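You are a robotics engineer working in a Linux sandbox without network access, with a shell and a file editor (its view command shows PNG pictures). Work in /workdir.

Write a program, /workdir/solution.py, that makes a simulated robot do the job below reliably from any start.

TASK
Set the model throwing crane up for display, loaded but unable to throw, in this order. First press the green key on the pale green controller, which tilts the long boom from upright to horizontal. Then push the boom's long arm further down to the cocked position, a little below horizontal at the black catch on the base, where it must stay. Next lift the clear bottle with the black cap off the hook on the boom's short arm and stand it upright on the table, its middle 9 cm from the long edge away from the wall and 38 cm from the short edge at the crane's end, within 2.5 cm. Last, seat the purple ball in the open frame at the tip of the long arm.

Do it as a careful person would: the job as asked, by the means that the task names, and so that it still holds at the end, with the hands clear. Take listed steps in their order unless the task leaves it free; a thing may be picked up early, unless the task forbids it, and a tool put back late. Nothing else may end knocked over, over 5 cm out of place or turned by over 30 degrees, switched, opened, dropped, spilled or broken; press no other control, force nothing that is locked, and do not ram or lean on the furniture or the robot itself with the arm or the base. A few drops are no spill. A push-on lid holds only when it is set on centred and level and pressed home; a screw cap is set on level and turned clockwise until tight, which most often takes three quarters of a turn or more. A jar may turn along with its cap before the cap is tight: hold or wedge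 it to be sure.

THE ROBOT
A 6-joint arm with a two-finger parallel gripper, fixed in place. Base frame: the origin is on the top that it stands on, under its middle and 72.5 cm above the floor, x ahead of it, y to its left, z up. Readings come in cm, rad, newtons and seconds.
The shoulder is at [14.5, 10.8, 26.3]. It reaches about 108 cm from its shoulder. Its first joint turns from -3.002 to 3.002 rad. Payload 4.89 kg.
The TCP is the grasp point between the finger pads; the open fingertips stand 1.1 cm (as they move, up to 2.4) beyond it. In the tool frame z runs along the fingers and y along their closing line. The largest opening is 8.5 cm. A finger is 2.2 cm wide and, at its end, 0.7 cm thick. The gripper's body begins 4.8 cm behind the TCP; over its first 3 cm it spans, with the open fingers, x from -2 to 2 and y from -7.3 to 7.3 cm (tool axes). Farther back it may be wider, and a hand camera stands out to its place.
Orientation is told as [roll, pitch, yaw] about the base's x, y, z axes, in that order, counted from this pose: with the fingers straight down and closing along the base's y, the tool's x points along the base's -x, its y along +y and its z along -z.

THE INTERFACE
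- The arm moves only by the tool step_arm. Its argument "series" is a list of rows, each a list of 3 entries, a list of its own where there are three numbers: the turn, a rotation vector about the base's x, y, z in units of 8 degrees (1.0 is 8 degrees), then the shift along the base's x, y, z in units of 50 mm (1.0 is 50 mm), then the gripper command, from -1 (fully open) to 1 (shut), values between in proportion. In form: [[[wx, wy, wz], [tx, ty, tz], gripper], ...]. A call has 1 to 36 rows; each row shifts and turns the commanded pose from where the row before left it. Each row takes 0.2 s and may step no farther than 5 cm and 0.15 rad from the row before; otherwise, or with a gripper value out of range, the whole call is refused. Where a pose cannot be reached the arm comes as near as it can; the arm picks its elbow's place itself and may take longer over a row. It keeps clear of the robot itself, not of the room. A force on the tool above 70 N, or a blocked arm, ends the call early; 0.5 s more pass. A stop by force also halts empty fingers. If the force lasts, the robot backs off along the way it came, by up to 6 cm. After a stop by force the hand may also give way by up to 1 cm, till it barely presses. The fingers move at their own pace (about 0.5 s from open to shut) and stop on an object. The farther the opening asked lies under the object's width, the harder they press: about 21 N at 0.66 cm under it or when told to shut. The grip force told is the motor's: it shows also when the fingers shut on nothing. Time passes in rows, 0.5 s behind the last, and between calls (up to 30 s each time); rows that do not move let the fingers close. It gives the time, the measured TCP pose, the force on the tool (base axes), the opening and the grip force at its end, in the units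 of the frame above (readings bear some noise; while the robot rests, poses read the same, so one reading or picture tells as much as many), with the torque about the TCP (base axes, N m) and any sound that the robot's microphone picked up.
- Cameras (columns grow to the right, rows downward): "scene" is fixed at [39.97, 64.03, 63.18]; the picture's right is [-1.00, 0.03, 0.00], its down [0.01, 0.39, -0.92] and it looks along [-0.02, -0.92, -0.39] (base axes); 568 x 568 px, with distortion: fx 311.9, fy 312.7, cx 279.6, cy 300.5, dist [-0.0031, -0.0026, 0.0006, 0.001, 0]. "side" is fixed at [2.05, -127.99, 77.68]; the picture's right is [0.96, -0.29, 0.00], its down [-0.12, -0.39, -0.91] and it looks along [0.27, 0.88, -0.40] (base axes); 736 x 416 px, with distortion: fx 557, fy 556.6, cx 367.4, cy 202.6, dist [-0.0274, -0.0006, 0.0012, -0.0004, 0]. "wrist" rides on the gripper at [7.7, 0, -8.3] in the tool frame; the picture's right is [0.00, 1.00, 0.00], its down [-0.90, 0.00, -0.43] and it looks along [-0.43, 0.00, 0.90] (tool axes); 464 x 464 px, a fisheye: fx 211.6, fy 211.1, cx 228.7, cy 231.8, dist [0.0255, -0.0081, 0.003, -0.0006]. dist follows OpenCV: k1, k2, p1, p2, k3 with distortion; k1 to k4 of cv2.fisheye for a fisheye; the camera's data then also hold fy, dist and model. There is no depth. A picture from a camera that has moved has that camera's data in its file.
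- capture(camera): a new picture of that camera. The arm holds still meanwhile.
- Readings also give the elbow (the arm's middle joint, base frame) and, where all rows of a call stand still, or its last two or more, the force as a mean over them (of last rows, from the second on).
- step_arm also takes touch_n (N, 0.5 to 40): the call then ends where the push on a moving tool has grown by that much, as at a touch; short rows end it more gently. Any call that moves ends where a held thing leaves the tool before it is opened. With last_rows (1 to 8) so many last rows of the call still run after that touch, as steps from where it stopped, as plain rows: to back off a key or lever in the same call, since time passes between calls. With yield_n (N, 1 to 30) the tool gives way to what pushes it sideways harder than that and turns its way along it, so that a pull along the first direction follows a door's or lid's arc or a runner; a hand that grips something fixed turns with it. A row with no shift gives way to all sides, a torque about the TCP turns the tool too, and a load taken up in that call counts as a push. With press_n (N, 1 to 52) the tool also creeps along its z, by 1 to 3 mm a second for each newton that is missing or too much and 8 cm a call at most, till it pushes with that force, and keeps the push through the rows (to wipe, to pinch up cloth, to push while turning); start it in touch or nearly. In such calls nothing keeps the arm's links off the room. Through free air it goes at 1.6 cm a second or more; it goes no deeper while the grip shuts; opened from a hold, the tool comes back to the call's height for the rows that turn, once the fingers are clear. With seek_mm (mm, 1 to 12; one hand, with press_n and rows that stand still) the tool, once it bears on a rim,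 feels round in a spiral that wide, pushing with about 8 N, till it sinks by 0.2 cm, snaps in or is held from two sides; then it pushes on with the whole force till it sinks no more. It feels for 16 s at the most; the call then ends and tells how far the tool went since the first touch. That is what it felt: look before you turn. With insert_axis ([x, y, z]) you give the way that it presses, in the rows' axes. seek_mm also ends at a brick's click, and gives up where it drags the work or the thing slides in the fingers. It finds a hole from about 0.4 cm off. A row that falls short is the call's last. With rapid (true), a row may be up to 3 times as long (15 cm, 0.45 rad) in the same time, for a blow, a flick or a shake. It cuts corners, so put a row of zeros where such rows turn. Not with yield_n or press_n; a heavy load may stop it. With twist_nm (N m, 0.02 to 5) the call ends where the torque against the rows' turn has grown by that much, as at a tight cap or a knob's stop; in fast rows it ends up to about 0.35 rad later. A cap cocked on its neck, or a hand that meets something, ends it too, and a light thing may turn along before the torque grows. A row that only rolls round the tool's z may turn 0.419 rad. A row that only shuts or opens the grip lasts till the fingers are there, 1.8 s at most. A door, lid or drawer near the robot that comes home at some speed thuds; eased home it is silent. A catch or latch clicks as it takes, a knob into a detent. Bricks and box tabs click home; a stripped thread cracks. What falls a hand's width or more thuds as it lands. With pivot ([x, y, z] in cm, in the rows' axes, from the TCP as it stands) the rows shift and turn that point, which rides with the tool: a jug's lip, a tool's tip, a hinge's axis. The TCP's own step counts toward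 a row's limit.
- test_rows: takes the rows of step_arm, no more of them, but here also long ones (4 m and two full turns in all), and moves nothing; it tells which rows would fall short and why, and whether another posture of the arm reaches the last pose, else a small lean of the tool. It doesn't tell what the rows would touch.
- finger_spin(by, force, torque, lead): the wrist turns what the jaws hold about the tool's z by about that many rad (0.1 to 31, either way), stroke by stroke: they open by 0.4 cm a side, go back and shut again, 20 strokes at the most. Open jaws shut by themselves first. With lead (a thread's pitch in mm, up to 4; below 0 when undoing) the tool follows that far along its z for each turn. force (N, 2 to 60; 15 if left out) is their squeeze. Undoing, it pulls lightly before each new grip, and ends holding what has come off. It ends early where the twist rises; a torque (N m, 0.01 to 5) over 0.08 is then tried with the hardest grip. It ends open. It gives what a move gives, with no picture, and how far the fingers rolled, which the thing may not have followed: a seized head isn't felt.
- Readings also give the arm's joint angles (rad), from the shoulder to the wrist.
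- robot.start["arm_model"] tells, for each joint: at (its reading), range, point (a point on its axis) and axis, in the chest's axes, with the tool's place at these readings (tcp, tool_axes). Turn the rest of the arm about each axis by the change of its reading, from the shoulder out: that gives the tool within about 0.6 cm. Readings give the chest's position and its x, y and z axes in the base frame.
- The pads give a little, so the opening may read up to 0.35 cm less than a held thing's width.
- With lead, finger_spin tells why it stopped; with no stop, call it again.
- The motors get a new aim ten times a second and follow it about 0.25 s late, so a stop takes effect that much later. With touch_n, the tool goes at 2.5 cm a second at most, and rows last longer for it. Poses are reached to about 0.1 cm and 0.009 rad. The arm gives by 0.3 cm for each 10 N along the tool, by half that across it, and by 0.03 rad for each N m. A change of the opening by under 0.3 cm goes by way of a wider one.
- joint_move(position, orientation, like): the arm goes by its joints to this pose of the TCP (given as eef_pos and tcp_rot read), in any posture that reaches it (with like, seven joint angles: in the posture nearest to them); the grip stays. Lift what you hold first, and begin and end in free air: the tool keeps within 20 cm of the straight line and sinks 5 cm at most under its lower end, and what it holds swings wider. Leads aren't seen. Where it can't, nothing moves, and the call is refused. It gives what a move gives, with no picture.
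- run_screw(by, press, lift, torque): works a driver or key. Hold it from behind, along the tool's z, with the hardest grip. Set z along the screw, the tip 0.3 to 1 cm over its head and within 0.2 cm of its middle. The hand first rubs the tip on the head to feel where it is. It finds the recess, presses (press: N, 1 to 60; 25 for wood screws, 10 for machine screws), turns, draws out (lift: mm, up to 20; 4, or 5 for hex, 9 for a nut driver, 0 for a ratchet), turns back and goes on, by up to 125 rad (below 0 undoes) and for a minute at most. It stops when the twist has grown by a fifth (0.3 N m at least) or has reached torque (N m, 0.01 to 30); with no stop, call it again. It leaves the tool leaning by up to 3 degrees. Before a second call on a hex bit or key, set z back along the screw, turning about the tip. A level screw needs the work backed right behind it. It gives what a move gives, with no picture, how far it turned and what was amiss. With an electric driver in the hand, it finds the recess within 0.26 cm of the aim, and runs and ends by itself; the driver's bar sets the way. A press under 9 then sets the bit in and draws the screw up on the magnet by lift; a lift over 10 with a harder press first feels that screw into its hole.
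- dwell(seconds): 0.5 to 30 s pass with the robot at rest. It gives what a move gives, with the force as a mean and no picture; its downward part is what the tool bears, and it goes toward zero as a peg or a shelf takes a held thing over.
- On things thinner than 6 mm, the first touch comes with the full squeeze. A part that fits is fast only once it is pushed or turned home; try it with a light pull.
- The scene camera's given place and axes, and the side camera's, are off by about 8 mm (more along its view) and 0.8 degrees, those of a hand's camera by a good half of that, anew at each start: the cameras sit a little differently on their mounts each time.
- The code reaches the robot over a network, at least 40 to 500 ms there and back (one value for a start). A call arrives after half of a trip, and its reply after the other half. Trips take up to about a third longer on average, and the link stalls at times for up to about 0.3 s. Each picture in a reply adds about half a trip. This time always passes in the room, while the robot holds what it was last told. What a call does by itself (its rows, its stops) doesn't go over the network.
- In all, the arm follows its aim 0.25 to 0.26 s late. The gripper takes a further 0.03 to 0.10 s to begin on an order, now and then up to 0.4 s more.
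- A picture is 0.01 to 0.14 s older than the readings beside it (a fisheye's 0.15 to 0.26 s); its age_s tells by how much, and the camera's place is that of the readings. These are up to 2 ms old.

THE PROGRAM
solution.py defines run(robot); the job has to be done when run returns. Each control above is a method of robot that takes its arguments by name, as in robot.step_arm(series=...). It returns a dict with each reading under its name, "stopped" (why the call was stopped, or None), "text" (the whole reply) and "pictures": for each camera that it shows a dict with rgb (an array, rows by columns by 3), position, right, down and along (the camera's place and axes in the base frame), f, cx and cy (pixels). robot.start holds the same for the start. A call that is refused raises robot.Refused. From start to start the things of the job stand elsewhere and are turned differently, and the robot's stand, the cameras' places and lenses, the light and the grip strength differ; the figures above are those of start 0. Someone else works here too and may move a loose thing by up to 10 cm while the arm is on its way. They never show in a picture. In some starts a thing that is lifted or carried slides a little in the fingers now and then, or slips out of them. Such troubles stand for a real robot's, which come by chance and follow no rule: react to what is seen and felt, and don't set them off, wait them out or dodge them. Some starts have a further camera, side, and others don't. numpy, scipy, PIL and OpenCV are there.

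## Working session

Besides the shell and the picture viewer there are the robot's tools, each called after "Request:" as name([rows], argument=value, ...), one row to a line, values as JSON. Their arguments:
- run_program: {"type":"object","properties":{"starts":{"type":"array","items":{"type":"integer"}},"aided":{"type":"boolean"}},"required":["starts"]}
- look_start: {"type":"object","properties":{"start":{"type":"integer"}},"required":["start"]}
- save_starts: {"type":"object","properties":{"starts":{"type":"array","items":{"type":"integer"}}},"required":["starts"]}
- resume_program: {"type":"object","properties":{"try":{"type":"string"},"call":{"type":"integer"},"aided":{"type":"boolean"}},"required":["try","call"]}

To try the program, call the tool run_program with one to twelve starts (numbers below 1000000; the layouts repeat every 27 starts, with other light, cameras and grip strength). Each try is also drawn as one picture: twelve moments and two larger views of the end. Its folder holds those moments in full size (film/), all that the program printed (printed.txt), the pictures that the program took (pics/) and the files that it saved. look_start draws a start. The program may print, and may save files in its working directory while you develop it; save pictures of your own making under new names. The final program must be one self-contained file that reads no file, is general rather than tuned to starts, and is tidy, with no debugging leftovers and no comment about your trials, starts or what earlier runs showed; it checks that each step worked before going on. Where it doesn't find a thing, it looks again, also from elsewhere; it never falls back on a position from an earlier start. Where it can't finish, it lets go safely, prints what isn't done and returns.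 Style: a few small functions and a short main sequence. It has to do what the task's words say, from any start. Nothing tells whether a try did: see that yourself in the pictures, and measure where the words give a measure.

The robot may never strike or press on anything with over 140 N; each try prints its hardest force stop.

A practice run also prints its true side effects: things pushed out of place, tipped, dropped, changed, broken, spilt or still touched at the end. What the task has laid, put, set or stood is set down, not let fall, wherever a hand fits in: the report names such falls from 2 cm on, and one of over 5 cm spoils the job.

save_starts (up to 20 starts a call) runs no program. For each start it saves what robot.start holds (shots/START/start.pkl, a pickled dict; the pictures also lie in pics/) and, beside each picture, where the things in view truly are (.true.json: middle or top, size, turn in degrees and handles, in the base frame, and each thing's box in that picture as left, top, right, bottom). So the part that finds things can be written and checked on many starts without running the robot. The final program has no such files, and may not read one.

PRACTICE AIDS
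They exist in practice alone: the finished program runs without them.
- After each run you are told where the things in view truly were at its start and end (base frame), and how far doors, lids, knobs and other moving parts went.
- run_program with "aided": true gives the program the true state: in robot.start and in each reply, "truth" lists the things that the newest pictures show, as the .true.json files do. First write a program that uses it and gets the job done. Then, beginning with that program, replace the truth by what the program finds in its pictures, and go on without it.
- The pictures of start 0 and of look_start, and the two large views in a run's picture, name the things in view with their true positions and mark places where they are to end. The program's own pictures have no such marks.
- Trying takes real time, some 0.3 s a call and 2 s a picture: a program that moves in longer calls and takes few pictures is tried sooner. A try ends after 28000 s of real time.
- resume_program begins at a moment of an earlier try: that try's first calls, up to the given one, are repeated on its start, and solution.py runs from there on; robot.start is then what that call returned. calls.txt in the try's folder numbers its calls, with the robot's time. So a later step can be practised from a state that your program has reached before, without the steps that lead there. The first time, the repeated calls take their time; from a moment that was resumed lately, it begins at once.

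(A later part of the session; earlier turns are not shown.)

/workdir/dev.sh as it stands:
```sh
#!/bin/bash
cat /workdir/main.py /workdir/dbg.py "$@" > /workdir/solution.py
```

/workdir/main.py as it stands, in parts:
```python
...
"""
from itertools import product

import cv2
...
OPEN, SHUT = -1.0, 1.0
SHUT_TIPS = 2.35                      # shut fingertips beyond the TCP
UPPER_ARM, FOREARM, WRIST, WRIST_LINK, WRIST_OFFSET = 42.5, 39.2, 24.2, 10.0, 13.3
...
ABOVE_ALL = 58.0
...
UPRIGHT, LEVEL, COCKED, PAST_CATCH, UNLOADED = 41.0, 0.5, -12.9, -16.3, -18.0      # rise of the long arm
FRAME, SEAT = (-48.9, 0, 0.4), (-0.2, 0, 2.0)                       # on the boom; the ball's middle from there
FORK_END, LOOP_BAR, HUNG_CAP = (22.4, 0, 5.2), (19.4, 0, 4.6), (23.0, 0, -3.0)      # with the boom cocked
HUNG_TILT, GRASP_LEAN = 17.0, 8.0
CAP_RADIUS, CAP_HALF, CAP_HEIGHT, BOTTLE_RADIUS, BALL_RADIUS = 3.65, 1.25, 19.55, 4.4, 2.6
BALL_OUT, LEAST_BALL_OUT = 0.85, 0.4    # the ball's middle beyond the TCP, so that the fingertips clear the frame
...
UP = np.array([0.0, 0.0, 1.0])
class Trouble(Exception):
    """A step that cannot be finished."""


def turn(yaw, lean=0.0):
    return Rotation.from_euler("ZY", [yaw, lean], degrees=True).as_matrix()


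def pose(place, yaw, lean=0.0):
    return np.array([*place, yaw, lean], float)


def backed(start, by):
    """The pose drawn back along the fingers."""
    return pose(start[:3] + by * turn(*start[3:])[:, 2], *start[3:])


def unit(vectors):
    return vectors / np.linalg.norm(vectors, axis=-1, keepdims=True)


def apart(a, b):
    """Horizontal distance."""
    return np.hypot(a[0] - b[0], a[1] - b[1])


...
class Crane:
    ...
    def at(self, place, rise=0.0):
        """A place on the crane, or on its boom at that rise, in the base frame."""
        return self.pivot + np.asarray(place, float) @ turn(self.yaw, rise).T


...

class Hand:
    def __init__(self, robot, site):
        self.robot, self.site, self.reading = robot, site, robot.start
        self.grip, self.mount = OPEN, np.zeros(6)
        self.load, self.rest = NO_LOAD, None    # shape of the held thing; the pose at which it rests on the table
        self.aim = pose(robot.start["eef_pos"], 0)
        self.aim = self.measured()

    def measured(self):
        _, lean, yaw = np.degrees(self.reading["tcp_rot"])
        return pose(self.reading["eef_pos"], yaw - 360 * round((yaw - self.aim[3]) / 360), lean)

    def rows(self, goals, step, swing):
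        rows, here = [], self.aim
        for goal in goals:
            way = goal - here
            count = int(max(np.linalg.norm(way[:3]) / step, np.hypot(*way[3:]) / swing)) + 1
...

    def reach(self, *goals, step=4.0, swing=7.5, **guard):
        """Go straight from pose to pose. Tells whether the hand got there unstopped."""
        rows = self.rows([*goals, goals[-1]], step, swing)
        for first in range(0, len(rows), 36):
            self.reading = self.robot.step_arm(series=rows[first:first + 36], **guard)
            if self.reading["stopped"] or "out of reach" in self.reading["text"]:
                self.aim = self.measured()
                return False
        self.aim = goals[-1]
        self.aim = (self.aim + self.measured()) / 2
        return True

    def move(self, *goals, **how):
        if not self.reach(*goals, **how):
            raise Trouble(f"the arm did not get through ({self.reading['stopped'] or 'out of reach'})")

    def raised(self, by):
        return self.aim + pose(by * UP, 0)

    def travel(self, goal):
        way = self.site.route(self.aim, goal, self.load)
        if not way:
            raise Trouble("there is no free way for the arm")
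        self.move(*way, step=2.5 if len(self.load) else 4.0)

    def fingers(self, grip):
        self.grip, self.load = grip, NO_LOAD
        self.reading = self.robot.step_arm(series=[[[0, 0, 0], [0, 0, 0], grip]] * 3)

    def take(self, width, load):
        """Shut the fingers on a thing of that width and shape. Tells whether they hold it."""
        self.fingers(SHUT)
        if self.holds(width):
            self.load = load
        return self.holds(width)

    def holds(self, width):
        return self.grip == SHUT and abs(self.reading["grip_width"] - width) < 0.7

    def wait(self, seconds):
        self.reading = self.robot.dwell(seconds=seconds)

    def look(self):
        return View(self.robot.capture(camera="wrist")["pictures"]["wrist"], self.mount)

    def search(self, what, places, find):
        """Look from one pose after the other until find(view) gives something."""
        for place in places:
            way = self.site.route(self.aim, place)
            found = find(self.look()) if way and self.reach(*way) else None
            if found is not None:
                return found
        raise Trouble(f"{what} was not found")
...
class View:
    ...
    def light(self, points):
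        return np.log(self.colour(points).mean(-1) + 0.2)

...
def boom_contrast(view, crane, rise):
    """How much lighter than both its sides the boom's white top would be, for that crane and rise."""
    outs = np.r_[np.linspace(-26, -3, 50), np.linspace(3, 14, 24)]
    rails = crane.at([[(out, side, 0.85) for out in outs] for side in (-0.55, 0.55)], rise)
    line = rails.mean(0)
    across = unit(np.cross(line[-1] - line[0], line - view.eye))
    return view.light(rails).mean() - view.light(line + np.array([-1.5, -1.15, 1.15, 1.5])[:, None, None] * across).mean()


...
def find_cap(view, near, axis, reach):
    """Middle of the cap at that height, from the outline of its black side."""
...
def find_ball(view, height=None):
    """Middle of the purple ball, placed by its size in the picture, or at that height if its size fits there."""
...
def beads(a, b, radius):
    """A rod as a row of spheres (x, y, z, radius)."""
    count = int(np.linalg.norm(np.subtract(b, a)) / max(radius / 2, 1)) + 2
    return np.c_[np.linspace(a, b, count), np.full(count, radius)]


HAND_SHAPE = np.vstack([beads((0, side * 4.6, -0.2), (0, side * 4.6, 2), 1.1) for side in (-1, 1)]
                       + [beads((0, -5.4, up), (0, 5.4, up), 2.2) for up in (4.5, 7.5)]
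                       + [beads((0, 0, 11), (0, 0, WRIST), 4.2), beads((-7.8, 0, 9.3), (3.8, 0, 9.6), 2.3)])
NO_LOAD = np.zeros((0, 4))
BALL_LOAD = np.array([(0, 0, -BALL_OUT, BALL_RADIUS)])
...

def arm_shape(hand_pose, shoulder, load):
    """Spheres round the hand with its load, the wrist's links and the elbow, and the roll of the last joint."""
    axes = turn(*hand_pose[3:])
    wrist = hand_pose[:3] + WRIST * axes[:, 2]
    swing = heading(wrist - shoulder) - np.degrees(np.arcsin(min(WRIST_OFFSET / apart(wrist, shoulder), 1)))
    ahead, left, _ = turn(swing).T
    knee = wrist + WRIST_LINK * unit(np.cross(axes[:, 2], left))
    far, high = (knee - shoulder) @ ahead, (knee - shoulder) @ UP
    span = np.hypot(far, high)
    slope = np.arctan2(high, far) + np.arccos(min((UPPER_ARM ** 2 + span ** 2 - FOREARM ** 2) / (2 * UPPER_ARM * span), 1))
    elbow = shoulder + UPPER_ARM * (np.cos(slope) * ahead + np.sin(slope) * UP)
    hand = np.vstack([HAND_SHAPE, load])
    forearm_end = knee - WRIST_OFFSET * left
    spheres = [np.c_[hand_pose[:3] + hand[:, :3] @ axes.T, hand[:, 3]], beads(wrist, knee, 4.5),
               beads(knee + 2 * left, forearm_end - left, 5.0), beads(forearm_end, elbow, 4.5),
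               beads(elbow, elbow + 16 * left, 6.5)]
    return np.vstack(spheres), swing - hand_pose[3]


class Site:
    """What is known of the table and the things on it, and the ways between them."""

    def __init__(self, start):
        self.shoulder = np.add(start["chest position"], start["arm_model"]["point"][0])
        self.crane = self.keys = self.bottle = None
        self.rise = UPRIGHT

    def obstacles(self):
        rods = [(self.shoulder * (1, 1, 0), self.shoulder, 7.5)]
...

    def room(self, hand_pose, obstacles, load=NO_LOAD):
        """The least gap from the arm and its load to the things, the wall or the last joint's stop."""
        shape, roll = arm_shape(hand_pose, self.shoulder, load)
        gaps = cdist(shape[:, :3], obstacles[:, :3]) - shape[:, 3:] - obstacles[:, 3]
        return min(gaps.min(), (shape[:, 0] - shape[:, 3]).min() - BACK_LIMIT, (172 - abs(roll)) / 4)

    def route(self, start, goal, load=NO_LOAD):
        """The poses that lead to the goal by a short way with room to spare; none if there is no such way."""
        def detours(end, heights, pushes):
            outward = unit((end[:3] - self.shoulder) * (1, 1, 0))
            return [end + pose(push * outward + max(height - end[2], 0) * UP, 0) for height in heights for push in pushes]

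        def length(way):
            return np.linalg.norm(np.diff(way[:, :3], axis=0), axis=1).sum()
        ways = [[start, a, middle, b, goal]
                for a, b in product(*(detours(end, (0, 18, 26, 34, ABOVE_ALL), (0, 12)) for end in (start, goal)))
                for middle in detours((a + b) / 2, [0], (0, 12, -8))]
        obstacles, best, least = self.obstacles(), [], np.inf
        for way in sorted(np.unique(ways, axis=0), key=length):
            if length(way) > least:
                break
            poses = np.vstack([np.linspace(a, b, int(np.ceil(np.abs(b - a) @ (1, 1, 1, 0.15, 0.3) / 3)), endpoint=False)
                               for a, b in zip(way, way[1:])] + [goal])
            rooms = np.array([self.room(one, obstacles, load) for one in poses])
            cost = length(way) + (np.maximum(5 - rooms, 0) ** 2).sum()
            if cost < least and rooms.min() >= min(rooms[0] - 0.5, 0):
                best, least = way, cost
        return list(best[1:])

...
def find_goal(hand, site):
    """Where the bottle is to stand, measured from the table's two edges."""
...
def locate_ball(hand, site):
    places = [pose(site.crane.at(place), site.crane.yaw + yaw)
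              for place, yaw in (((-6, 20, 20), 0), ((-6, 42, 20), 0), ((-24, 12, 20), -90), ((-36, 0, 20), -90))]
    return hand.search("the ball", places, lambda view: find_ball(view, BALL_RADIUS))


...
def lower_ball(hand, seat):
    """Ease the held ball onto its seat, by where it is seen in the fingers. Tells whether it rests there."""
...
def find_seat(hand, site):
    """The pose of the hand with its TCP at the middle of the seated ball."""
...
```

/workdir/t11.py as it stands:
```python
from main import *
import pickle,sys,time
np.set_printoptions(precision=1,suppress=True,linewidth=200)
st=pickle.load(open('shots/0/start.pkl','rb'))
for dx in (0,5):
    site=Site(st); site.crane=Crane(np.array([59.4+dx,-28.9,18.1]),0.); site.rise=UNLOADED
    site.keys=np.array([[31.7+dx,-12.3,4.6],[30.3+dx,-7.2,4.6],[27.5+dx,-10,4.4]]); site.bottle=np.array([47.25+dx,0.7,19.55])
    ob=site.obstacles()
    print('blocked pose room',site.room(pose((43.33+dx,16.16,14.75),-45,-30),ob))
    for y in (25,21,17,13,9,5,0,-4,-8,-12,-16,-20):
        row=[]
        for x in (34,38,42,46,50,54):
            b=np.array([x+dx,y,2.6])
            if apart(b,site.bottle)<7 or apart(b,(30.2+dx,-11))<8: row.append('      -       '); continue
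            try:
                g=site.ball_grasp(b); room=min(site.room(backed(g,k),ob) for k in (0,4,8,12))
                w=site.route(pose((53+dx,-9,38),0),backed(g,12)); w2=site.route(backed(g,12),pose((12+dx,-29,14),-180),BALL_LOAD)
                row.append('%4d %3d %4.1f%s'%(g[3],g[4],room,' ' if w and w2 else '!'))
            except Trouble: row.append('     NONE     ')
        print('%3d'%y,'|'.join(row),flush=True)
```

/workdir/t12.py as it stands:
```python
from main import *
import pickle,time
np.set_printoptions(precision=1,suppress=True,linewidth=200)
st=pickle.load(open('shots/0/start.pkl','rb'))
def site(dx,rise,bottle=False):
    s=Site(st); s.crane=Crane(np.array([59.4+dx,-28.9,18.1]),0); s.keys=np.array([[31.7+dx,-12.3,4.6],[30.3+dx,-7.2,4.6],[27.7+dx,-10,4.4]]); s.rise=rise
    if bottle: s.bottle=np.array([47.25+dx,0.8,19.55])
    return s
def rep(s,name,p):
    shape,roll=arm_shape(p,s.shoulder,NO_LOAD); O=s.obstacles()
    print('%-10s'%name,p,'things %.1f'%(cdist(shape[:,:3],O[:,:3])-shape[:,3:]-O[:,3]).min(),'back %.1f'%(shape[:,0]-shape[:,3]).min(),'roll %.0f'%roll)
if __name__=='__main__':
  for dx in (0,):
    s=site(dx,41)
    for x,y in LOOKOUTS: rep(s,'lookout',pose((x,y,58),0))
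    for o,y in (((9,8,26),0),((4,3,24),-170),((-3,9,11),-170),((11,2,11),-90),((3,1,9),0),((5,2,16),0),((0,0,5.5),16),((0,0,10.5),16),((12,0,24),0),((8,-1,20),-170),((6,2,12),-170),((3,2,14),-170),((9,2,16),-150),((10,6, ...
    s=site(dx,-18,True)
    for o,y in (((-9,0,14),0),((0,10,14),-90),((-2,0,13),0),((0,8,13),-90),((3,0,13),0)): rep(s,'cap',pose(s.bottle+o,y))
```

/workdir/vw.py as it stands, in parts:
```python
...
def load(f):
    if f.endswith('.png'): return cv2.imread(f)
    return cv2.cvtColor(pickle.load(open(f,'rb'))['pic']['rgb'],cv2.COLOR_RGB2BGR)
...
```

```bash
cd /workdir && ls runs | tail -3 && grep -n "BALL_OUT\|printer\|forearm_end" main.py && sed -n '/^# -* the steps/,$p' main.py
```

```text
017_start22
017_start25
018_start15
32:BALL_OUT, LEAST_BALL_OUT = 0.85, 0.4    # the ball's middle beyond the TCP, so that the fingertips clear the frame
390:BALL_LOAD = np.array([(0, 0, -BALL_OUT, BALL_RADIUS)])
406:    forearm_end = knee - WRIST_OFFSET * left
408:               beads(knee + 2 * left, forearm_end - left, 5.0), beads(forearm_end, elbow, 4.5),
433:            rods += [(at((out, side, low)), at((out, side, 20)), 8.5)                   # printer
475:        grasp = max((backed(pose(ball, yaw, lean), BALL_OUT)
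641:        hand.rest = backed(pose((*goal[:2], BALL_RADIUS) + turn(site.crane.yaw) @ (-5, 16, 0), *hand.rest[3:]), BALL_OUT)
693:        hand.rest = grasp = backed(pose(ball, *grasp[3:]), BALL_OUT)
720:        if ball is None or hand.measured()[2] - ball[2] < LEAST_BALL_OUT:
# ---------------------------------------------------------------- the steps

def near_keys(site, offset, yaw):
    return pose(site.keys[0] + turn(site.crane.yaw) @ offset, site.crane.yaw + yaw)


def survey(hand, site):
    """Find the crane and the controller, and learn the camera's seat on the hand from the keys."""
    def both(view):
        found = find_crane(view, UPRIGHT), find_controller(view)
        return None if any(one is None for one in found) else found
    lookouts = [pose((x, y, ABOVE_ALL), 0) for x, y in LOOKOUTS]
    hand.move(hand.raised(max(ABOVE_ALL - hand.aim[2], 0)))
    site.crane, *site.keys = hand.search("the crane with its controller", lookouts, both)
    for _ in range(3):
        views, sightings = [], []
        for offset, yaw in (((10, 7, 25), 0), ((7, 1, 22), -170), ((1, 4, 12), -170),
                            ((11, 2, 11), -90), ((3, 1, 9), 0)):
            hand.travel(near_keys(site, offset, yaw))
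            view = hand.look()
            keys = find_keys(view, site.keys[0])
            if keys is not None:
                site.keys = keys
                views.append(view)
                sightings.append(keys)
        if len(views) >= 4:
            mount, misfit = fit_mount(views, sightings)
            if misfit < 0.7:
                hand.mount = mount
                return
    raise Trouble("the controller's keys were not made out")


def press_green_key(hand, site):
    """Hover over the key till it lies right under the fingertips, then press it."""
    hand.fingers(SHUT)
    for _ in range(5):
        places = [hand.aim] + [near_keys(site, offset, 0) for offset in ((5, 2, 16), (10, 7, 25))]
        site.keys = hand.search("the green key", places, lambda view: find_keys(view, site.keys[0]))
        green, yellow, _ = site.keys
        row = (heading(yellow - green) - site.crane.yaw) % 180 - 90
        press = pose((*green[:2], KEY_TOP + SHUT_TIPS), site.crane.yaw + row)
        if np.linalg.norm(hand.measured()[:3] - backed(press, 3)[:3]) < 0.3:
            hand.reach(backed(press, 0.6), backed(press, -0.7), step=0.12, touch_n=5)
            hand.move(backed(press, 8))
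            return
        hand.move(backed(press, 4), backed(press, 3))
    raise Trouble("the hand did not come to rest over the green key")


def boom_rise(hand, site):
    places = [pose(site.crane.at(place), site.crane.yaw - 90, -15) for place in ((-10, 15, 17), (-14, 20, 22))]
    site.rise = hand.search("the boom", places, lambda view: find_rise(view, site.crane))
    return site.rise


def level_boom(hand, site):
    for _ in range(3):
        press_green_key(hand, site)
        hand.fingers(OPEN)
        hand.wait(3)
        if abs(boom_rise(hand, site) - LEVEL) < 8:
            places = [pose(site.crane.at(place), site.crane.yaw) for place in ((-4, 0, 20), (0, 0, 25), (-7, 1, 18))]
            site.crane = hand.search("the boom's line", places, lambda view: find_crane(view, LEVEL))
            return
        hand.travel(near_keys(site, (5, 2, 16), 0))
    raise Trouble("the boom did not come level")


def cock_boom(hand, site):
    """Push the long arm past the catch with shut fingers, and ease it back onto the catch."""
    def touching(rise):
        out, rise = 1.1 - PUSH_ARM, np.radians(rise)
        return pose(site.crane.at((-PUSH_ARM, 0, BOOM_TOP / np.cos(rise) - out * np.tan(rise) + SHUT_TIPS)),
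                    site.crane.yaw)
    for deeper in (0, 1, 2):
        hand.grip = SHUT
        hand.travel(backed(touching(LEVEL), 6))
        hand.move(backed(touching(LEVEL), 1.5))
        hand.reach(touching(PAST_CATCH - deeper), step=0.25, touch_n=8)
        hand.move(touching(COCKED + 3), step=0.25)
        hand.move(hand.raised(6))
        hand.grip = OPEN
        if boom_rise(hand, site) < COCKED + 3:
            return
    raise Trouble("the boom did not stay at the catch")


def find_goal(hand, site):
    """Where the bottle is to stand, measured from the table's two edges."""
    crane, edges = site.crane, []
    for start, yaw, places in (((-14, 32), 0, ((-10, 30, 18), (-16, 40, 26), (-6, 24, 24))),
                               ((-28, -4), -90, ((-26, -11, 18), (-18, -9, 24), (-30, -13, 22)))):
        start = crane.at((*start, -PIVOT_HEIGHT))
        places = [pose(crane.at(place), crane.yaw + yaw) for place in places]
        edges.append(hand.search("the table's edge", places,
                                 lambda view: find_edge(view, start, crane.yaw + yaw)))
    (long_point, long_out), (short_point, short_out) = edges
    goal = np.linalg.solve([long_out[:2], short_out[:2]],
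                           [long_point @ long_out - FROM_LONG_EDGE, short_point @ short_out - FROM_SHORT_EDGE])
    return np.array([*goal, CAP_HEIGHT])


def unhook_bottle(hand, site):
    """Take the cap from above, just beyond the fork, and lift the loop over the hook's tip.

    Returns the cap's place from the TCP, with the bottle upright in the hand."""
    crane = site.crane
    hung, axis = crane.at(HUNG_CAP), turn(crane.yaw, HUNG_TILT)[:, 2]
    places = [pose(hung + turn(crane.yaw) @ place, crane.yaw - 90) for place in ((1, 10, 14), (-1, 13, 16))]
    for _ in range(3):
        cap = hand.search("the bottle's cap", places, lambda view: find_cap(view, hung, axis, 2))
        side = (cap - hung) @ turn(crane.yaw)[:, 1]
        gate = crane.at(np.add(FORK_END, (2.7, side, 0)))
        way_in = [backed(pose(gate, crane.yaw, lean), by) for by, lean in ((4, -4), (0, 0), (-4, 5), (-7.5, GRASP_LEAN))]
        hand.travel(backed(way_in[0], 2))
        hand.move(way_in[0])
        if hand.reach(*way_in[1:], step=0.4, swing=1.2, touch_n=4) and hand.take(2 * CAP_RADIUS, BOTTLE_LOAD):
            grasp, bar = hand.measured(), crane.at(np.add(LOOP_BAR, (0, side, 0)))
            axes = turn(crane.yaw)

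            def lifted(out, up, back):
                arm = turn(crane.yaw, -back) @ axes.T @ (grasp[:3] - bar)
                return pose(bar + axes @ (out, 0, up) + arm, crane.yaw, GRASP_LEAN - back)
            way_out = [lifted(*one) for one in ((-0.4, 1.7, 2), (-0.4, 4.7, 10), (1.5, 4.7, 14), (4, 4.7, HUNG_TILT))]
            if hand.reach(*way_out, step=0.35, swing=1.2, touch_n=9):
                return turn(crane.yaw, -HUNG_TILT) @ axes.T @ (cap - grasp[:3])
            if hand.holds(2 * CAP_RADIUS):
                hand.move(way_out[0], grasp, step=0.35, swing=1.2)
        hand.fingers(OPEN)
        hand.move(*[one for one in way_in[::-1] if one[2] > hand.aim[2]] or way_in[:1], step=0.8, swing=2.5)
    raise Trouble("the bottle did not come off the hook")


def set_down(hand):
    """Lower what the hand holds onto the table at its resting pose, let go and draw back."""
    hand.travel(backed(hand.rest, 4))
    if hand.reach(backed(hand.rest, -2.5), step=0.18, touch_n=3):
        raise Trouble("no table was felt under the load")
    let_go(hand)


def let_go(hand):
    hand.fingers(OPEN)
    hand.move(backed(hand.aim, 9), step=1.5)


def standing_cap(hand, site, near):
    places = [pose(near + turn(site.crane.yaw) @ place, site.crane.yaw + yaw)
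              for place, yaw in (((0, 10, 14), -90), ((-3, 0, 13), 0), ((9, 0, 14), -180))]
    return hand.search("the standing bottle", places, lambda view: find_cap(view, near, UP, 6))


def clear_place(hand, site, goal):
    """Lay the ball aside if it is in the bottle's way."""
    for _ in range(3):
        if apart(locate_ball(hand, site), goal) > BOTTLE_RADIUS + BALL_RADIUS + 0.7:
            return
        pick_ball(hand, site)
        hand.rest = backed(pose((*goal[:2], BALL_RADIUS) + turn(site.crane.yaw) @ (-5, 16, 0), *hand.rest[3:]), BALL_OUT)
        set_down(hand)
    raise Trouble("the ball stayed in the bottle's place")


def lift_bottle(hand, site, grasp):
    """Take the standing bottle up again. Tells whether the hand holds it."""
    hand.travel(backed(grasp, 9))
    if hand.reach(grasp, step=0.5, touch_n=4) and hand.take(2 * CAP_RADIUS, BOTTLE_LOAD):
        site.bottle = None
        hand.move(backed(grasp, 4), step=1)
        return True
    let_go(hand)
    return False


def stand_bottle(hand, site):
    goal = find_goal(hand, site)
    clear_place(hand, site, goal)
    cap_offset = unhook_bottle(hand, site)
    hand.rest = pose(goal - cap_offset, *hand.aim[3:])
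    out, side = turn(site.crane.yaw)[:, :2].T
    site.rise = UNLOADED
    hand.move(hand.aim + pose(12 * side - 2 * out + 2 * UP, 0), hand.rest + pose(16 * out + 8 * UP, 0),
              backed(hand.rest, 8), step=2.5)
    set_down(hand)
    for _ in range(3):
        site.bottle = goal
        site.bottle = standing_cap(hand, site, goal)
        if apart(site.bottle, goal) < 1.2:
            return
        if lift_bottle(hand, site, pose(site.bottle - cap_offset, *hand.rest[3:])):
            set_down(hand)
    raise Trouble("the bottle stands off its place")


def locate_ball(hand, site):
    places = [pose(site.crane.at(place), site.crane.yaw + yaw)
              for place, yaw in (((-6, 20, 20), 0), ((-6, 42, 20), 0), ((-24, 12, 20), -90), ((-36, 0, 20), -90))]
    return hand.search("the ball", places, lambda view: find_ball(view, BALL_RADIUS))


def pick_ball(hand, site):
    """Grasp the ball where a last look from just above it shows it, and lift it."""
    ball = None
    for _ in range(6):
        ball = locate_ball(hand, site) if ball is None else ball
        grasp = site.ball_grasp(ball)
        hand.travel(backed(grasp, 12))
        before, ball = ball, find_ball(hand.look(), BALL_RADIUS)
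        if ball is None or apart(ball, before) > 1:
            continue
        hand.rest = grasp = backed(pose(ball, *grasp[3:]), BALL_OUT)
        hand.move(backed(grasp, 6))
        if not (hand.reach(grasp, step=0.5, touch_n=5) and hand.take(2 * BALL_RADIUS, BALL_LOAD)):
            hand.fingers(OPEN)
        hand.reach(backed(grasp, 12), step=1.5)
        if hand.holds(2 * BALL_RADIUS):
            return
        hand.fingers(OPEN)
        ball = None
    raise Trouble("the ball could not be picked up")


def carry_ball(hand, goal):
    """Bring the held ball to that pose of the hand. Tells whether it is still held."""
    try:
        hand.travel(backed(goal, 5))
        hand.move(goal, step=2.5)
    except Trouble:
        if hand.holds(2 * BALL_RADIUS):
            raise
    return hand.holds(2 * BALL_RADIUS)


def lower_ball(hand, seat):
    """Ease the held ball onto its seat, by where it is seen in the fingers. Tells whether it rests there."""
    for _ in range(3):
        ball = find_ball(hand.look())
        if ball is None or hand.measured()[2] - ball[2] < LEAST_BALL_OUT:
            return False
        target = hand.measured() + pose(seat - ball, 0)
        hand.reach(backed(target, 0.7), step=0.5, touch_n=3)
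        hand.reach(backed(target, -0.6), step=0.1, touch_n=2.5)
        ball = find_ball(hand.look())
        if ball is not None and apart(ball, seat) < 0.4 and ball[2] < seat[2] + 0.4:
            return True
        hand.reach(hand.raised(2.5), step=0.5)
    return False


def find_seat(hand, site):
    """The pose of the hand with its TCP at the middle of the seated ball."""
    crane = site.crane
    if boom_rise(hand, site) > COCKED + 3:
        raise Trouble("the boom has left the catch")
    yaw = crane.yaw - 180
    places = [pose(crane.at(FRAME, UNLOADED) + turn(crane.yaw) @ place, yaw) for place in ((-1, 0, 12), (2, 0, 15))]
    frame = hand.search("the frame", places, lambda view: find_frame(view, crane, UNLOADED))
    return pose(frame + turn(crane.yaw, UNLOADED) @ SEAT, yaw)


def seat_ball(hand, site):
    seat = find_seat(hand, site)
    for _ in range(10):
        pick_ball(hand, site)
        if not carry_ball(hand, backed(seat, 4)):
            hand.fingers(OPEN)
        elif not lower_ball(hand, seat[:3]):
            set_down(hand)
        else:
            let_go(hand)
            ball = find_ball(hand.look(), seat[2])
            if ball is not None and apart(ball, seat) < 0.8:
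                return
    raise Trouble("the ball did not stay in the frame")


def give_up(hand):
    """Leave nothing in the fingers that can be set down, and take the hand away."""
    try:
        if len(hand.load) and hand.rest is not None and hand.reading["grip_width"] > BALL_RADIUS:
            set_down(hand)
        hand.fingers(OPEN)
        hand.reach(hand.raised(10), touch_n=10)
    except (Trouble, hand.robot.Refused) as trouble:
        print(f"The hand could not let go safely: {trouble}.")


def run(robot):
    site = Site(robot.start)
    hand = Hand(robot, site)
    steps = [(level_boom, "level the boom"), (cock_boom, "cock the boom"),
             (stand_bottle, "stand the bottle on the table"), (seat_ball, "seat the ball")]
    try:
        survey(hand, site)
        while steps:
            steps[0][0](hand, site)
            steps.pop(0)
        hand.reach(hand.raised(12))
    except (Trouble, robot.Refused) as trouble:
        print(f"Stopped: {trouble}. Not done: {', '.join(name for _, name in steps)}.")
        give_up(hand)
```

```bash
cd /workdir && python3 t12.py 2>&1 | tail -34 | cut -c1-150; awk 'length>120{print FILENAME": "FNR": "length}' main.py; wc -l main.py
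```

```text
lookout    [50. -8. 58.  0.  0.] things 20.1 back -4.1 roll -28
lookout    [48. 14. 58.  0.  0.] things 20.5 back -5.3 roll 1
lookout    [ 52. -26.  58.   0.   0.] things 20.7 back 2.6 roll -44
lookout    [40. 28. 58.  0.  0.] things 19.3 back -10.9 roll 22
lookout    [ 34. -42.  58.   0.   0.] things 12.2 back -0.0 roll -71
keys       [40.7 -4.3 30.6  0.   0. ] things 10.3 back -13.8 roll -29
keys       [  35.7   -9.3   28.6 -170.     0. ] things 8.7 back -14.8 roll 128
keys       [  28.7   -3.3   15.6 -170.     0. ] things 3.7 back -17.9 roll 127
keys       [ 42.7 -10.3  15.6 -90.    0. ] things 6.5 back -1.0 roll 54
keys       [ 34.7 -11.3  13.6   0.    0. ] things 7.1 back -5.2 roll -47
keys       [ 36.7 -10.3  20.6   0.    0. ] things 8.5 back -10.0 roll -43
keys       [ 31.7 -12.3  10.1  16.    0. ] things 3.4 back -2.8 roll -69
keys       [ 31.7 -12.3  15.1  16.    0. ] things 7.7 back -8.1 roll -69
keys       [ 43.7 -12.3  28.6   0.    0. ] things 4.9 back -7.5 roll -38
keys       [  39.7  -13.3   24.6 -170.     0. ] things 4.5 back -8.4 roll 127
keys       [  37.7  -10.3   16.6 -170.     0. ] things 9.1 back -6.2 roll 129
keys       [  34.7  -10.3   18.6 -170.     0. ] things 10.2 back -10.2 roll 125
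keys       [  40.7  -10.3   20.6 -150.     0. ] things 6.3 back -6.7 roll 112
keys       [ 41.7  -6.3  15.6 -90.    0. ] things 9.1 back -2.8 roll 59
cap        [38.2  0.8 33.5  0.   0. ] things 7.5 back -18.3 roll -23
cap        [ 47.2  10.8  33.5 -90.    0. ] things 10.2 back -7.8 roll 86
cap        [45.2  0.8 32.5  0.   0. ] things 6.3 back -10.7 roll -19
cap        [ 47.2   8.8  32.5 -90.    0. ] things 8.0 back -7.9 roll 84
cap        [50.2  0.8 32.5  0.   0. ] things 9.0 back -5.5 roll -16
main.py: 272: 122
main.py: 403: 123
main.py: 450: 122
main.py: 596: 121
main.py: 641: 121
783 main.py
```

```bash
cd /workdir && cat > sb.py <<'E'
# bottle: grasp offset, widths, touch height against the expected one, and where it stood
import sys,glob,re,ast,numpy as np
for r in sorted(sum((glob.glob(a) for a in sys.argv[1:]),[])):
    L=open(r+'/log.txt').read()
    if 'unhook_bottle ->' not in L: continue
    i=L.index('unhook_bottle ->'); off=ast.literal_eval(L[i:].split('-> ')[1].split('\n')[0])
    rest=L[i:].split('\n'); t=[l for l in rest if 'touch' in l][0]
    p=ast.literal_eval(re.search(r'\[.*?\]',t)[0]); w=re.search(r' w (\S+)',t)[1]
    cap=ast.literal_eval([l for l in rest if 'find_cap' in l][0].split('-> ')[1])
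    print(r[5:],'offset',off,'w',w,'touch dz %.2f'%(p[2]-19.55+off[2]),'stood-tcp %.2f %.2f'%(cap[0]-p[0],cap[1]-p[1]))
E
python3 sb.py 'runs/01[457]_*'
```

```text
014_start1 offset [-1.01, 0.05, -1.14] w 7.27 touch dz 0.14 stood-tcp -1.36 0.03
014_start2 offset [-0.93, 0.1, -1.14] w 7.29 touch dz 0.13 stood-tcp -1.00 -0.02
014_start3 offset [-0.89, 0.03, -1.19] w 7.27 touch dz 0.13 stood-tcp -0.73 0.07
014_start5 offset [-1.06, -0.05, -1.11] w 7.29 touch dz 0.15 stood-tcp -1.13 0.01
014_start6 offset [-1.14, -0.04, -1.11] w 7.22 touch dz 0.20 stood-tcp -1.27 -0.09
015_start10 offset [-0.9, 0.07, -1.15] w 7.26 touch dz 0.18 stood-tcp -1.27 0.15
015_start4 offset [-0.88, 0.04, -1.2] w 7.28 touch dz 0.29 stood-tcp -1.26 -0.04
015_start5 offset [-1.0, 0.0, -1.12] w 7.27 touch dz 0.12 stood-tcp -0.83 0.16
015_start7 offset [-0.14, -0.04, -0.8] w 7.28 touch dz -0.07 stood-tcp 1.70 0.21
015_start8 offset [-0.9, 0.09, -1.07] w 7.28 touch dz 0.15 stood-tcp -1.10 0.01
015_start9 offset [-1.01, 0.0, -1.13] w 7.27 touch dz 0.17 stood-tcp -1.15 0.03
017_start12 offset [-0.99, -0.19, -1.05] w 7.31 touch dz 0.23 stood-tcp -1.27 0.03
017_start13 offset [-0.91, 0.04, -1.02] w 7.26 touch dz 0.12 stood-tcp -1.06 0.07
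017_start14 offset [-1.01, 0.05, -1.24] w 7.29 touch dz 0.15 stood-tcp -0.87 0.15
017_start15 offset [-1.0, 0.01, -1.13] w 7.29 touch dz 0.15 stood-tcp -1.02 0.25
017_start16 offset [-1.2, 0.07, -1.23] w 7.21 touch dz 0.11 stood-tcp -1.22 0.08
017_start17 offset [-0.85, -0.03, -1.13] w 7.27 touch dz 0.12 stood-tcp -0.87 0.14
017_start18 offset [-0.96, -0.02, -1.16] w 7.27 touch dz 0.11 stood-tcp -1.36 0.15
017_start19 offset [-1.03, -0.14, -1.17] w 7.29 touch dz 0.26 stood-tcp -1.36 0.10
017_start20 offset [-1.11, -0.03, -1.17] w 7.29 touch dz 0.16 stood-tcp -1.11 0.22
017_start21 offset [-0.74, -0.06, -1.09] w 7.28 touch dz 0.11 stood-tcp -0.75 0.03
017_start22 offset [-0.9, -0.03, -1.09] w 7.29 touch dz 0.18 stood-tcp -0.69 0.16
017_start25 offset [-0.91, 0.03, -1.08] w 7.27 touch dz 0.19 stood-tcp -0.95 0.10
```

```bash
cd /workdir && cp main.py main_v3.py && for r in runs/01[457]_start*; do grep -m1 best_shift $r/log.txt | sed 's/.*(\[\([-0-9.]*\),.*/\1/'; done | tr '\n' ' '; python3 - <<'E'
s=open('main.py').read()
def rep(a,b,n=1):
    global s
    assert s.count(a)==n,(a,s.count(a))
    s=s.replace(a,b)
def between(a,b,new):
    global s
    i=s.index(a); j=s.index(b,i) if b else len(s)
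    s=s[:i]+new+s[j:]

rep('from itertools import product\n','from collections import namedtuple\nfrom contextlib import suppress\nfrom itertools import product\n')
rep('BALL_OUT, LEAST_BALL_OUT = 0.85, 0.4 ','BALL_OUT, LEAST_BALL_OUT = 1.35, 0.4 ')
rep('''    """A step that cannot be finished."""

''','''    """A step that cannot be finished."""


class Slipped(Trouble):
    """The held thing has left the fingers."""

''')
between('class Hand:','    def measured(','''class Hand:
    def __init__(self, robot, site):
        self.robot, self.site, self.reading = robot, site, robot.start
        self.grip, self.mount = OPEN, np.zeros(6)
        self.load, self.rest = NOTHING, None    # what it holds, and its pose when that rests on the table
        self.aim = pose(robot.start["eef_pos"], 0)
        self.aim = self.measured()

''')
between('    def reach(','    def move(','''    def reach(self, *goals, step=4.0, swing=7.5, **guard):
        """Go straight from pose to pose. Tells whether the hand got there unstopped."""
        rows = self.rows([*goals, goals[-1]], step, swing)
        for first in range(0, len(rows), 36):
            self.reading = self.robot.step_arm(series=rows[first:first + 36], **guard)
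            if self.reading["stopped"] or "out of reach" in self.reading["text"] or self.has_lost_load():
                self.aim = self.measured()
                if self.has_lost_load():
                    raise Slipped(f"the {self.load.name} slipped out of the fingers")
                return False
        self.aim = goals[-1]
        self.aim = (self.aim + self.measured()) / 2
        return True

''')
rep("step=2.5 if len(self.load) else 4.0)","step=4.0 if self.load is NOTHING else 2.5)")
between('    def fingers(','    def wait(','''    def fingers(self, grip):
        self.grip, self.load, self.rest = grip, NOTHING, None
        self.reading = self.robot.step_arm(series=[[[0, 0, 0], [0, 0, 0], grip]] * 3)

    def take(self, load, rest=None):
        """Shut the fingers. Tells whether they then hold something as wide as that load."""
        self.fingers(SHUT)
        if abs(self.reading["grip_width"] - load.width) < 0.7:
            self.load, self.rest = load, rest
        return self.load is load

    def has_lost_load(self):
        return self.load is not NOTHING and self.reading["grip_width"] < self.load.width / 2

    def let_go(self):
        self.fingers(OPEN)
        self.move(backed(self.aim, 9), step=1.5)

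    def set_down(self):
        """Lower the load till the table bears it, and let go."""
        self.travel(backed(self.rest, 7))
        self.move(backed(self.rest, 2), step=0.5, touch_n=6)
        if self.reach(backed(self.rest, -2.5), step=0.18, touch_n=3):
            raise Trouble(f"no table was felt under the {self.load.name}")
        self.let_go()

''')
between('NO_LOAD = np.zeros','def arm_shape(','''Load = namedtuple("Load", "name width shape")
NOTHING = Load("nothing", 0.0, np.zeros((0, 4)))
BALL = Load("ball", 2 * BALL_RADIUS, np.array([(0, 0, -BALL_OUT, BALL_RADIUS)]))
BOTTLE = Load("bottle", 2 * CAP_RADIUS, beads((-0.6, 0, -2), (-1.8, 0, -16), BOTTLE_RADIUS + 1))


''')
rep("np.vstack([HAND_SHAPE, load])","np.vstack([HAND_SHAPE, load.shape])")
rep("load=NO_LOAD","load=NOTHING",2)
rep("self.crane = self.keys = self.bottle = None","self.crane = self.keys = self.bottle = self.goal = None")
rep('''    return view.light(rails).mean() - view.light(line + np.array([-1.5, -1.15, 1.15, 1.5])[:, None, None] * across).mean()
''','''    beside = line + np.array([-1.5, -1.15, 1.15, 1.5])[:, None, None] * across
    return view.light(rails).mean() - view.light(beside).mean()
''')
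rep('''    slope = np.arctan2(high, far) + np.arccos(min((UPPER_ARM ** 2 + span ** 2 - FOREARM ** 2) / (2 * UPPER_ARM * span), 1))
''','''    bend = np.arccos(min((UPPER_ARM ** 2 + span ** 2 - FOREARM ** 2) / (2 * UPPER_ARM * span), 1))
    slope = np.arctan2(high, far) + bend
''')
between('    def route(','# ---------------------------------------------------------------- the steps','''    def detours(self, place, heights, pushes):
        """That pose raised to each height and pushed away from the shoulder by each length."""
        outward = unit((place[:3] - self.shoulder) * (1, 1, 0))
        return [place + pose(push * outward + max(height - place[2], 0) * UP, 0)
                for height, push in product(heights, pushes)]

    def route(self, start, goal, load=NOTHING):
        """The poses that lead to the goal by a short way with room to spare; none if there is no such way."""
        ends = [self.detours(end, (0, 18, 26, 34, ABOVE_ALL), (0, 12)) for end in (start, goal)]
        ways = [[start, a, middle, b, goal]
                for a, b in product(*ends) for middle in self.detours((a + b) / 2, [0], (0, 12, -8))]
        obstacles, best, least = self.obstacles(), [], np.inf
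        for way in sorted(np.unique(ways, axis=0), key=length):
            if length(way) > least:
                break
            rooms = np.array([self.room(one, obstacles, load) for one in poses_along(way)])
            cost = length(way) + (np.maximum(5 - rooms, 0) ** 2).sum()
            if cost < least and rooms.min() >= min(rooms[0] - 0.5, 0):
                best, least = way, cost
        return list(best[1:])

    def ball_grasp(self, ball):
        """The grasp of the ball that leaves the arm the most room, as upright as may be."""
        def worth(grasp):
            room = min(self.room(backed(grasp, by), obstacles) for by in (0, 4, 8, 12))
            return min(room, 2.5) - 0.02 * abs(grasp[4]) - 0.002 * abs(grasp[3] + 90)
        obstacles = self.obstacles()
        grasp = max((backed(pose(ball, yaw, lean), BALL_OUT)
                     for yaw, lean in product(range(-240, 151, 15), range(-30, 31, 10))), key=worth)
        if self.room(grasp, obstacles) < -0.7:
            raise Trouble("there is no room to grasp the ball")
        return grasp


''')
rep('''class Site:
''','''def length(way):
    return np.linalg.norm(np.diff(way[:, :3], axis=0), axis=1).sum()


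def poses_along(way):
    counts = np.ceil(np.abs(np.diff(way, axis=0)) @ (1, 1, 1, 0.15, 0.3) / 3).astype(int)
    return np.vstack([np.linspace(a, b, count, endpoint=False) for a, b, count in zip(way, way[1:], counts)] + [way[-1]])


class Site:
''')
between('def unhook_bottle(','def find_seat(','''def locate_ball(hand, site):
    places = [pose(site.crane.at(place), site.crane.yaw + yaw)
              for place, yaw in (((-6, 20, 20), 0), ((-6, 42, 20), 0), ((-24, 12, 20), -90), ((-36, 0, 20), -90))]
    return hand.search("the ball", places, lambda view: find_ball(view, BALL_RADIUS))


def pick_ball(hand, site):
    """Grasp the ball where a last look from just above it shows it, and lift it."""
    ball = None
    for _ in range(8):
        ball = locate_ball(hand, site) if ball is None else ball
        grasp = site.ball_grasp(ball)
        hand.travel(backed(grasp, 12))
        before, ball = ball, find_ball(hand.look(), BALL_RADIUS)
        if ball is None or apart(ball, before) > 1:
            continue
        grasp = backed(pose(ball, *grasp[3:]), BALL_OUT)
        hand.move(backed(grasp, 6))
        with suppress(Slipped):
            if hand.reach(grasp, step=0.5, touch_n=5) and hand.take(BALL, rest=grasp):
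                hand.move(backed(grasp, 12), step=1.5)
                return
        hand.let_go()
        ball = None
    raise Trouble("the ball could not be picked up")


def clear_place(hand, site):
    """Lay the ball aside if it is where the bottle is to stand."""
    aside = np.array([*site.goal[:2], BALL_RADIUS]) + turn(site.crane.yaw) @ (-3, 16, 0)
    for _ in range(4):
        if apart(locate_ball(hand, site), site.goal) > BOTTLE_RADIUS + BALL_RADIUS + 0.7:
            return
        pick_ball(hand, site)
        hand.rest = site.ball_grasp(aside)
        with suppress(Slipped):
            hand.set_down()
        hand.fingers(OPEN)
    raise Trouble("the ball stayed in the bottle's place")


def way_to_cap(crane, side):
    """Down to the hanging cap, just beyond the end of the fork."""
    gate = crane.at(np.add(FORK_END, (2.7, side, 0)))
    return [backed(pose(gate, crane.yaw, lean), by) for by, lean in ((4, -4), (0, 0), (-4, 5), (-7.5, GRASP_LEAN))]


def way_off_hook(crane, side, grasp):
    """Lift the loop's bar over the hook's tip and draw it out, while the bottle swings upright about it."""
    bar, axes = crane.at(np.add(LOOP_BAR, (0, side, 0))), turn(crane.yaw)
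    arm = axes.T @ (grasp[:3] - bar)
    return [pose(bar + axes @ (out, 0, up) + turn(crane.yaw, -back) @ arm, crane.yaw, GRASP_LEAN - back)
            for out, up, back in ((-0.4, 1.7, 2), (-0.4, 4.7, 10), (1.5, 4.7, 14), (4, 4.7, HUNG_TILT))]


def unhook_bottle(hand, site):
    """Take the bottle by its cap and off the hook. The farther out the cap hangs, the less the bottle is tilted."""
    crane, axes = site.crane, turn(site.crane.yaw)
    hung, axis = crane.at(HUNG_CAP), turn(crane.yaw, HUNG_TILT)[:, 2]
    places = [pose(hung + axes @ place, crane.yaw - 90) for place in ((1, 10, 14), (-1, 13, 16))]
    for _ in range(4):
        cap = hand.search("the bottle's cap", places, lambda view: find_cap(view, hung, axis, 2.4))
        out, side, _ = (cap - hung) @ axes
        tilt = HUNG_TILT - np.degrees(out / (LOOP_BAR[2] - HUNG_CAP[2]))
        way_in = way_to_cap(crane, side)
        hand.travel(backed(way_in[0], 2))
        hand.move(way_in[0])
        with suppress(Slipped):
            if hand.reach(*way_in[1:], step=0.4, swing=1.2, touch_n=4) and hand.take(BOTTLE):
                grasp = hand.measured()
                way_out = way_off_hook(crane, side, grasp)
                if hand.reach(*way_out, step=0.35, swing=1.2, touch_n=9):
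                    from_cap = turn(crane.yaw, -tilt) @ axes.T @ (grasp[:3] - cap)
                    hand.rest = pose(site.goal + from_cap, crane.yaw, GRASP_LEAN - tilt)
                    return
                hand.move(way_out[0], grasp, step=0.35, swing=1.2)
        hand.fingers(OPEN)
        hand.move(*[one for one in way_in[::-1] if one[2] > hand.aim[2]] or way_in[:1], step=0.8, swing=2.5)
    raise Trouble("the bottle did not come off the hook")


def standing_cap(hand, site):
    places = [pose(site.bottle + turn(site.crane.yaw) @ place, site.crane.yaw + yaw)
              for place, yaw in (((0, 10, 14), -90), ((-3, 0, 13), 0), ((9, 0, 14), -180))]
    return hand.search("the standing bottle", places, lambda view: find_cap(view, site.bottle, UP, 10))


def place_bottle(hand, site, *way):
    """Carry the held bottle along that way and set it down. Notes where to look for it, also after a slip."""
    site.bottle = None
    try:
        hand.move(*way, step=2.5)
        hand.set_down()
        site.bottle = site.goal
    except Slipped:
        site.bottle = np.array([*hand.aim[:2], CAP_HEIGHT])
        hand.let_go()


def check_bottle(hand, site, within=1.8):
    """See that the bottle stands in its place; if it stands elsewhere, take it up and set it there."""
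    for _ in range(4):
        site.bottle = standing_cap(hand, site)
        if apart(site.bottle, site.goal) < within:
            return
        grasp, rest = (pose(cap + CAP_HALF * UP, site.crane.yaw) for cap in (site.bottle, site.goal))
        hand.travel(backed(grasp, 10))
        if hand.reach(grasp, step=0.5, touch_n=4) and hand.take(BOTTLE, rest):
            place_bottle(hand, site, backed(grasp, 7))
        else:
            hand.let_go()
    raise Trouble("the bottle stands off its place")


def stand_bottle(hand, site):
    site.goal = find_goal(hand, site)
    clear_place(hand, site)
    unhook_bottle(hand, site)
    site.rise = UNLOADED
    axes = turn(site.crane.yaw)
    place_bottle(hand, site, hand.aim + pose(axes @ (-2, 12, 2), 0), hand.rest + pose(axes @ (16, 0, 7), 0),
                 backed(hand.rest, 7))
    check_bottle(hand, site, within=1.2)


''')
between('def seat_ball(',None,'''def lower_ball(hand, seat):
    """Ease the held ball onto its seat, by where it is seen in the fingers. Tells whether it rests there."""
    hand.travel(backed(seat, 9))
    hand.move(backed(seat, 4), step=2.5)
    for _ in range(3):
        ball = find_ball(hand.look())
        if ball is None or not LEAST_BALL_OUT < hand.measured()[2] - ball[2] < SHUT_TIPS:
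            return False
        target = hand.measured() + pose(seat[:3] - ball, 0)
        hand.reach(backed(target, 0.7), step=0.5, touch_n=3)
        hand.reach(backed(target, -0.6), step=0.1, touch_n=2.5)
        ball = find_ball(hand.look())
        if ball is not None and apart(ball, seat) < 0.4 and ball[2] < seat[2] + 0.4:
            return True
        hand.reach(hand.raised(2.5), step=0.5)
    return False


def seat_ball(hand, site):
    """A ball that sits too deep in the fingers to reach its seat goes back on the table for a fresh grasp."""
    seat = find_seat(hand, site)
    for _ in range(10):
        pick_ball(hand, site)
        with suppress(Slipped):
            if not lower_ball(hand, seat):
                hand.set_down()
                continue
        hand.let_go()
        ball = find_ball(hand.look(), seat[2])
        if ball is not None and apart(ball, seat) < 0.8:
            return
    raise Trouble("the ball did not stay in the frame")


def give_up(hand):
    """Set down what the hand holds, open it and take it away."""
    try:
        with suppress(Slipped):
            if hand.rest is not None:
                hand.set_down()
        hand.fingers(OPEN)
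        hand.reach(hand.raised(10), touch_n=10)
    except (Trouble, hand.robot.Refused) as trouble:
        print(f"The hand could not let go safely: {trouble}.")


def run(robot):
    site = Site(robot.start)
    hand = Hand(robot, site)
    steps = [(survey, "find the crane and its controller"), (level_boom, "level the boom"),
             (cock_boom, "cock the boom"), (stand_bottle, "stand the bottle on the table"),
             (seat_ball, "seat the ball"), (check_bottle, "see that the bottle has kept its place")]
    for done, (step, _) in enumerate(steps):
        try:
            step(hand, site)
        except (Trouble, robot.Refused) as trouble:
            print(f"Stopped: {trouble}. Not done: {', '.join(name for _, name in steps[done:])}.")
            give_up(hand)
            return
''')
open('main.py','w').write(s)
E
python3 -c "import main"; awk 'length>120{print FILENAME": "FNR": "length}' main.py; sed -i 's/NO_LOAD/NOTHING/; s/BALL_LOAD/BALL/' t11.py t12.py
```

```text
-0.22 -0.22 -0.22 -0.34 -0.18 -0.14 -0.18 -0.18 -0.14 -0.14 -0.18 -0.22 -0.18 -0.18 -0.14 -0.22 -0.14 -0.14 -0.22 -0.26 -0.14 -0.14 -0.1 main.py: 442: 121
```

```bash
cd /workdir && python3 - <<'E'
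s=open('main.py').read()
s=s.replace("(19.4, 0, 4.6), (23.0, 0, -3.0)","(19.4, 0, 4.6), (22.8, 0, -3.0)")
s=s.replace('''    return np.vstack([np.linspace(a, b, count, endpoint=False) for a, b, count in zip(way, way[1:], counts)] + [way[-1]])
''','''    legs = [np.linspace(a, b, count, endpoint=False) for a, b, count in zip(way, way[1:], counts)]
    return np.vstack([*legs, way[-1]])
''')
open('main.py','w').write(s)
E
cat > x4.py <<'E'

# rehearse the rare paths: ball in the bottle's place, bottle off its place, giving up with the ball in hand
_fg=find_goal
def find_goal(hand,site):
    g=_fg(hand,site); site.true_goal=g; b=locate_ball(hand,site)
    return g+np.append(unit(b[:2]-g[:2])*(apart(b,g)-5),0)
_sb=stand_bottle
def stand_bottle(hand,site):
    _sb(hand,site); site.goal=site.true_goal; check_bottle(hand,site)
def lower_ball(hand,seat):
    hand.travel(backed(seat,9)); raise Trouble("rehearsal")
E
./dev.sh x4.py
```

```text
(no output)
```

Request:
run_program(starts=[13], aided=true)

```text
start 13: the program ran to its end; ended at 282 s after 117 calls; force stops 0; side effects: none; picture: runs/019_start13/film.png
truly, at the start (base frame, cm): level key middle [31.7, -12.3, 4.5], slid to -0.0 (shut 0.0, open 0.2); long boom middle [51.3, -28.9, 25.2], turned to -0.0 degrees (shut 0.0, open 54.0); drinking bottle middle [75.2, -28.9, -8.6], turned 90.0 degrees; grey table middle [16.2, 53.8, -36.2], turned 90.0 degrees; plastic ball middle [46.9, -11.2, 2.6], turned 56.0 degrees; boom ball frame top [22.8, -29.0, 50.4], turned -180.0 degrees; winch string middle [32.5, -29.0, 22.1]; angle sensor cable middle [46.3, -19.3, 8.6]
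truly, at the end (base frame, cm): long boom middle [49.2, -28.9, 14.8], turned to 59.0 degrees (shut 0.0, open 54.0); drinking bottle middle [46.5, 1.1, 12.9], turned 90.0 degrees; grey table middle [16.2, 53.8, -36.2], turned 90.0 degrees; plastic ball middle [43.9, 9.7, 2.6], turned 57.0 degrees; boom ball frame top [12.8, -29.0, 3.4], turned -180.0 degrees; bottle cap middle [47.3, 1.1, 19.5], turned 90.0 degrees; crane controller middle [30.2, -11.2, 2.2], turned 106.0 degrees; angle sensor cable middle [46.3, -19.3, 8.6]; catch motor cable middle [20.5, -9.2, 0.6]; winch motor cable middle [41.3, -20.0, 2.0]; printer front flap middle [22.8, 47.5, 21.0], turned to -0.0 degrees (shut 0.0, open 88.0); winch motor pinion middle [38.6, -25.1, 5.0], turned to 1059.5 degrees (shut 0.0, open 360.0)
truly, parts that move: level key slides from 0 (shut) to 2 (open) mm: -0 at the start, -0 to 1.8 on the way, -0 at the end; long boom turns from 0 (shut) to 54 (open) degrees: -0 at the start, -0 to 59 on the way, 59 at the end; winch motor pinion turns from 0 (shut) to 360 (open) degrees: 0 at the start, 0 to 1059.5 on the way, 1059.5 at the end; boom catch turns from 0 (shut) to 20 (open) degrees: -0 at the start, -0 to -0 on the way, -0 at the end; winch crank turns from 0 (shut) to 360 (open) degrees: 0 at the start, 0 to 706.4 on the way, 706.4 at the end; throw key slides from 0 (shut) to 2 (open) mm: -0 at the start, -0 to -0 on the way, -0 at the end; arm key slides from 0 (shut) to 2 (open) mm: -0 at the start, -0 to -0 on the way, -0 at the end; up key slides from 0 (shut) to 2 (open) mm: -0 at the start, -0 to -0 on the way, -0 at the end
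Stopped: rehearsal. Not done: seat the ball, see that the bottle has kept its place.
```

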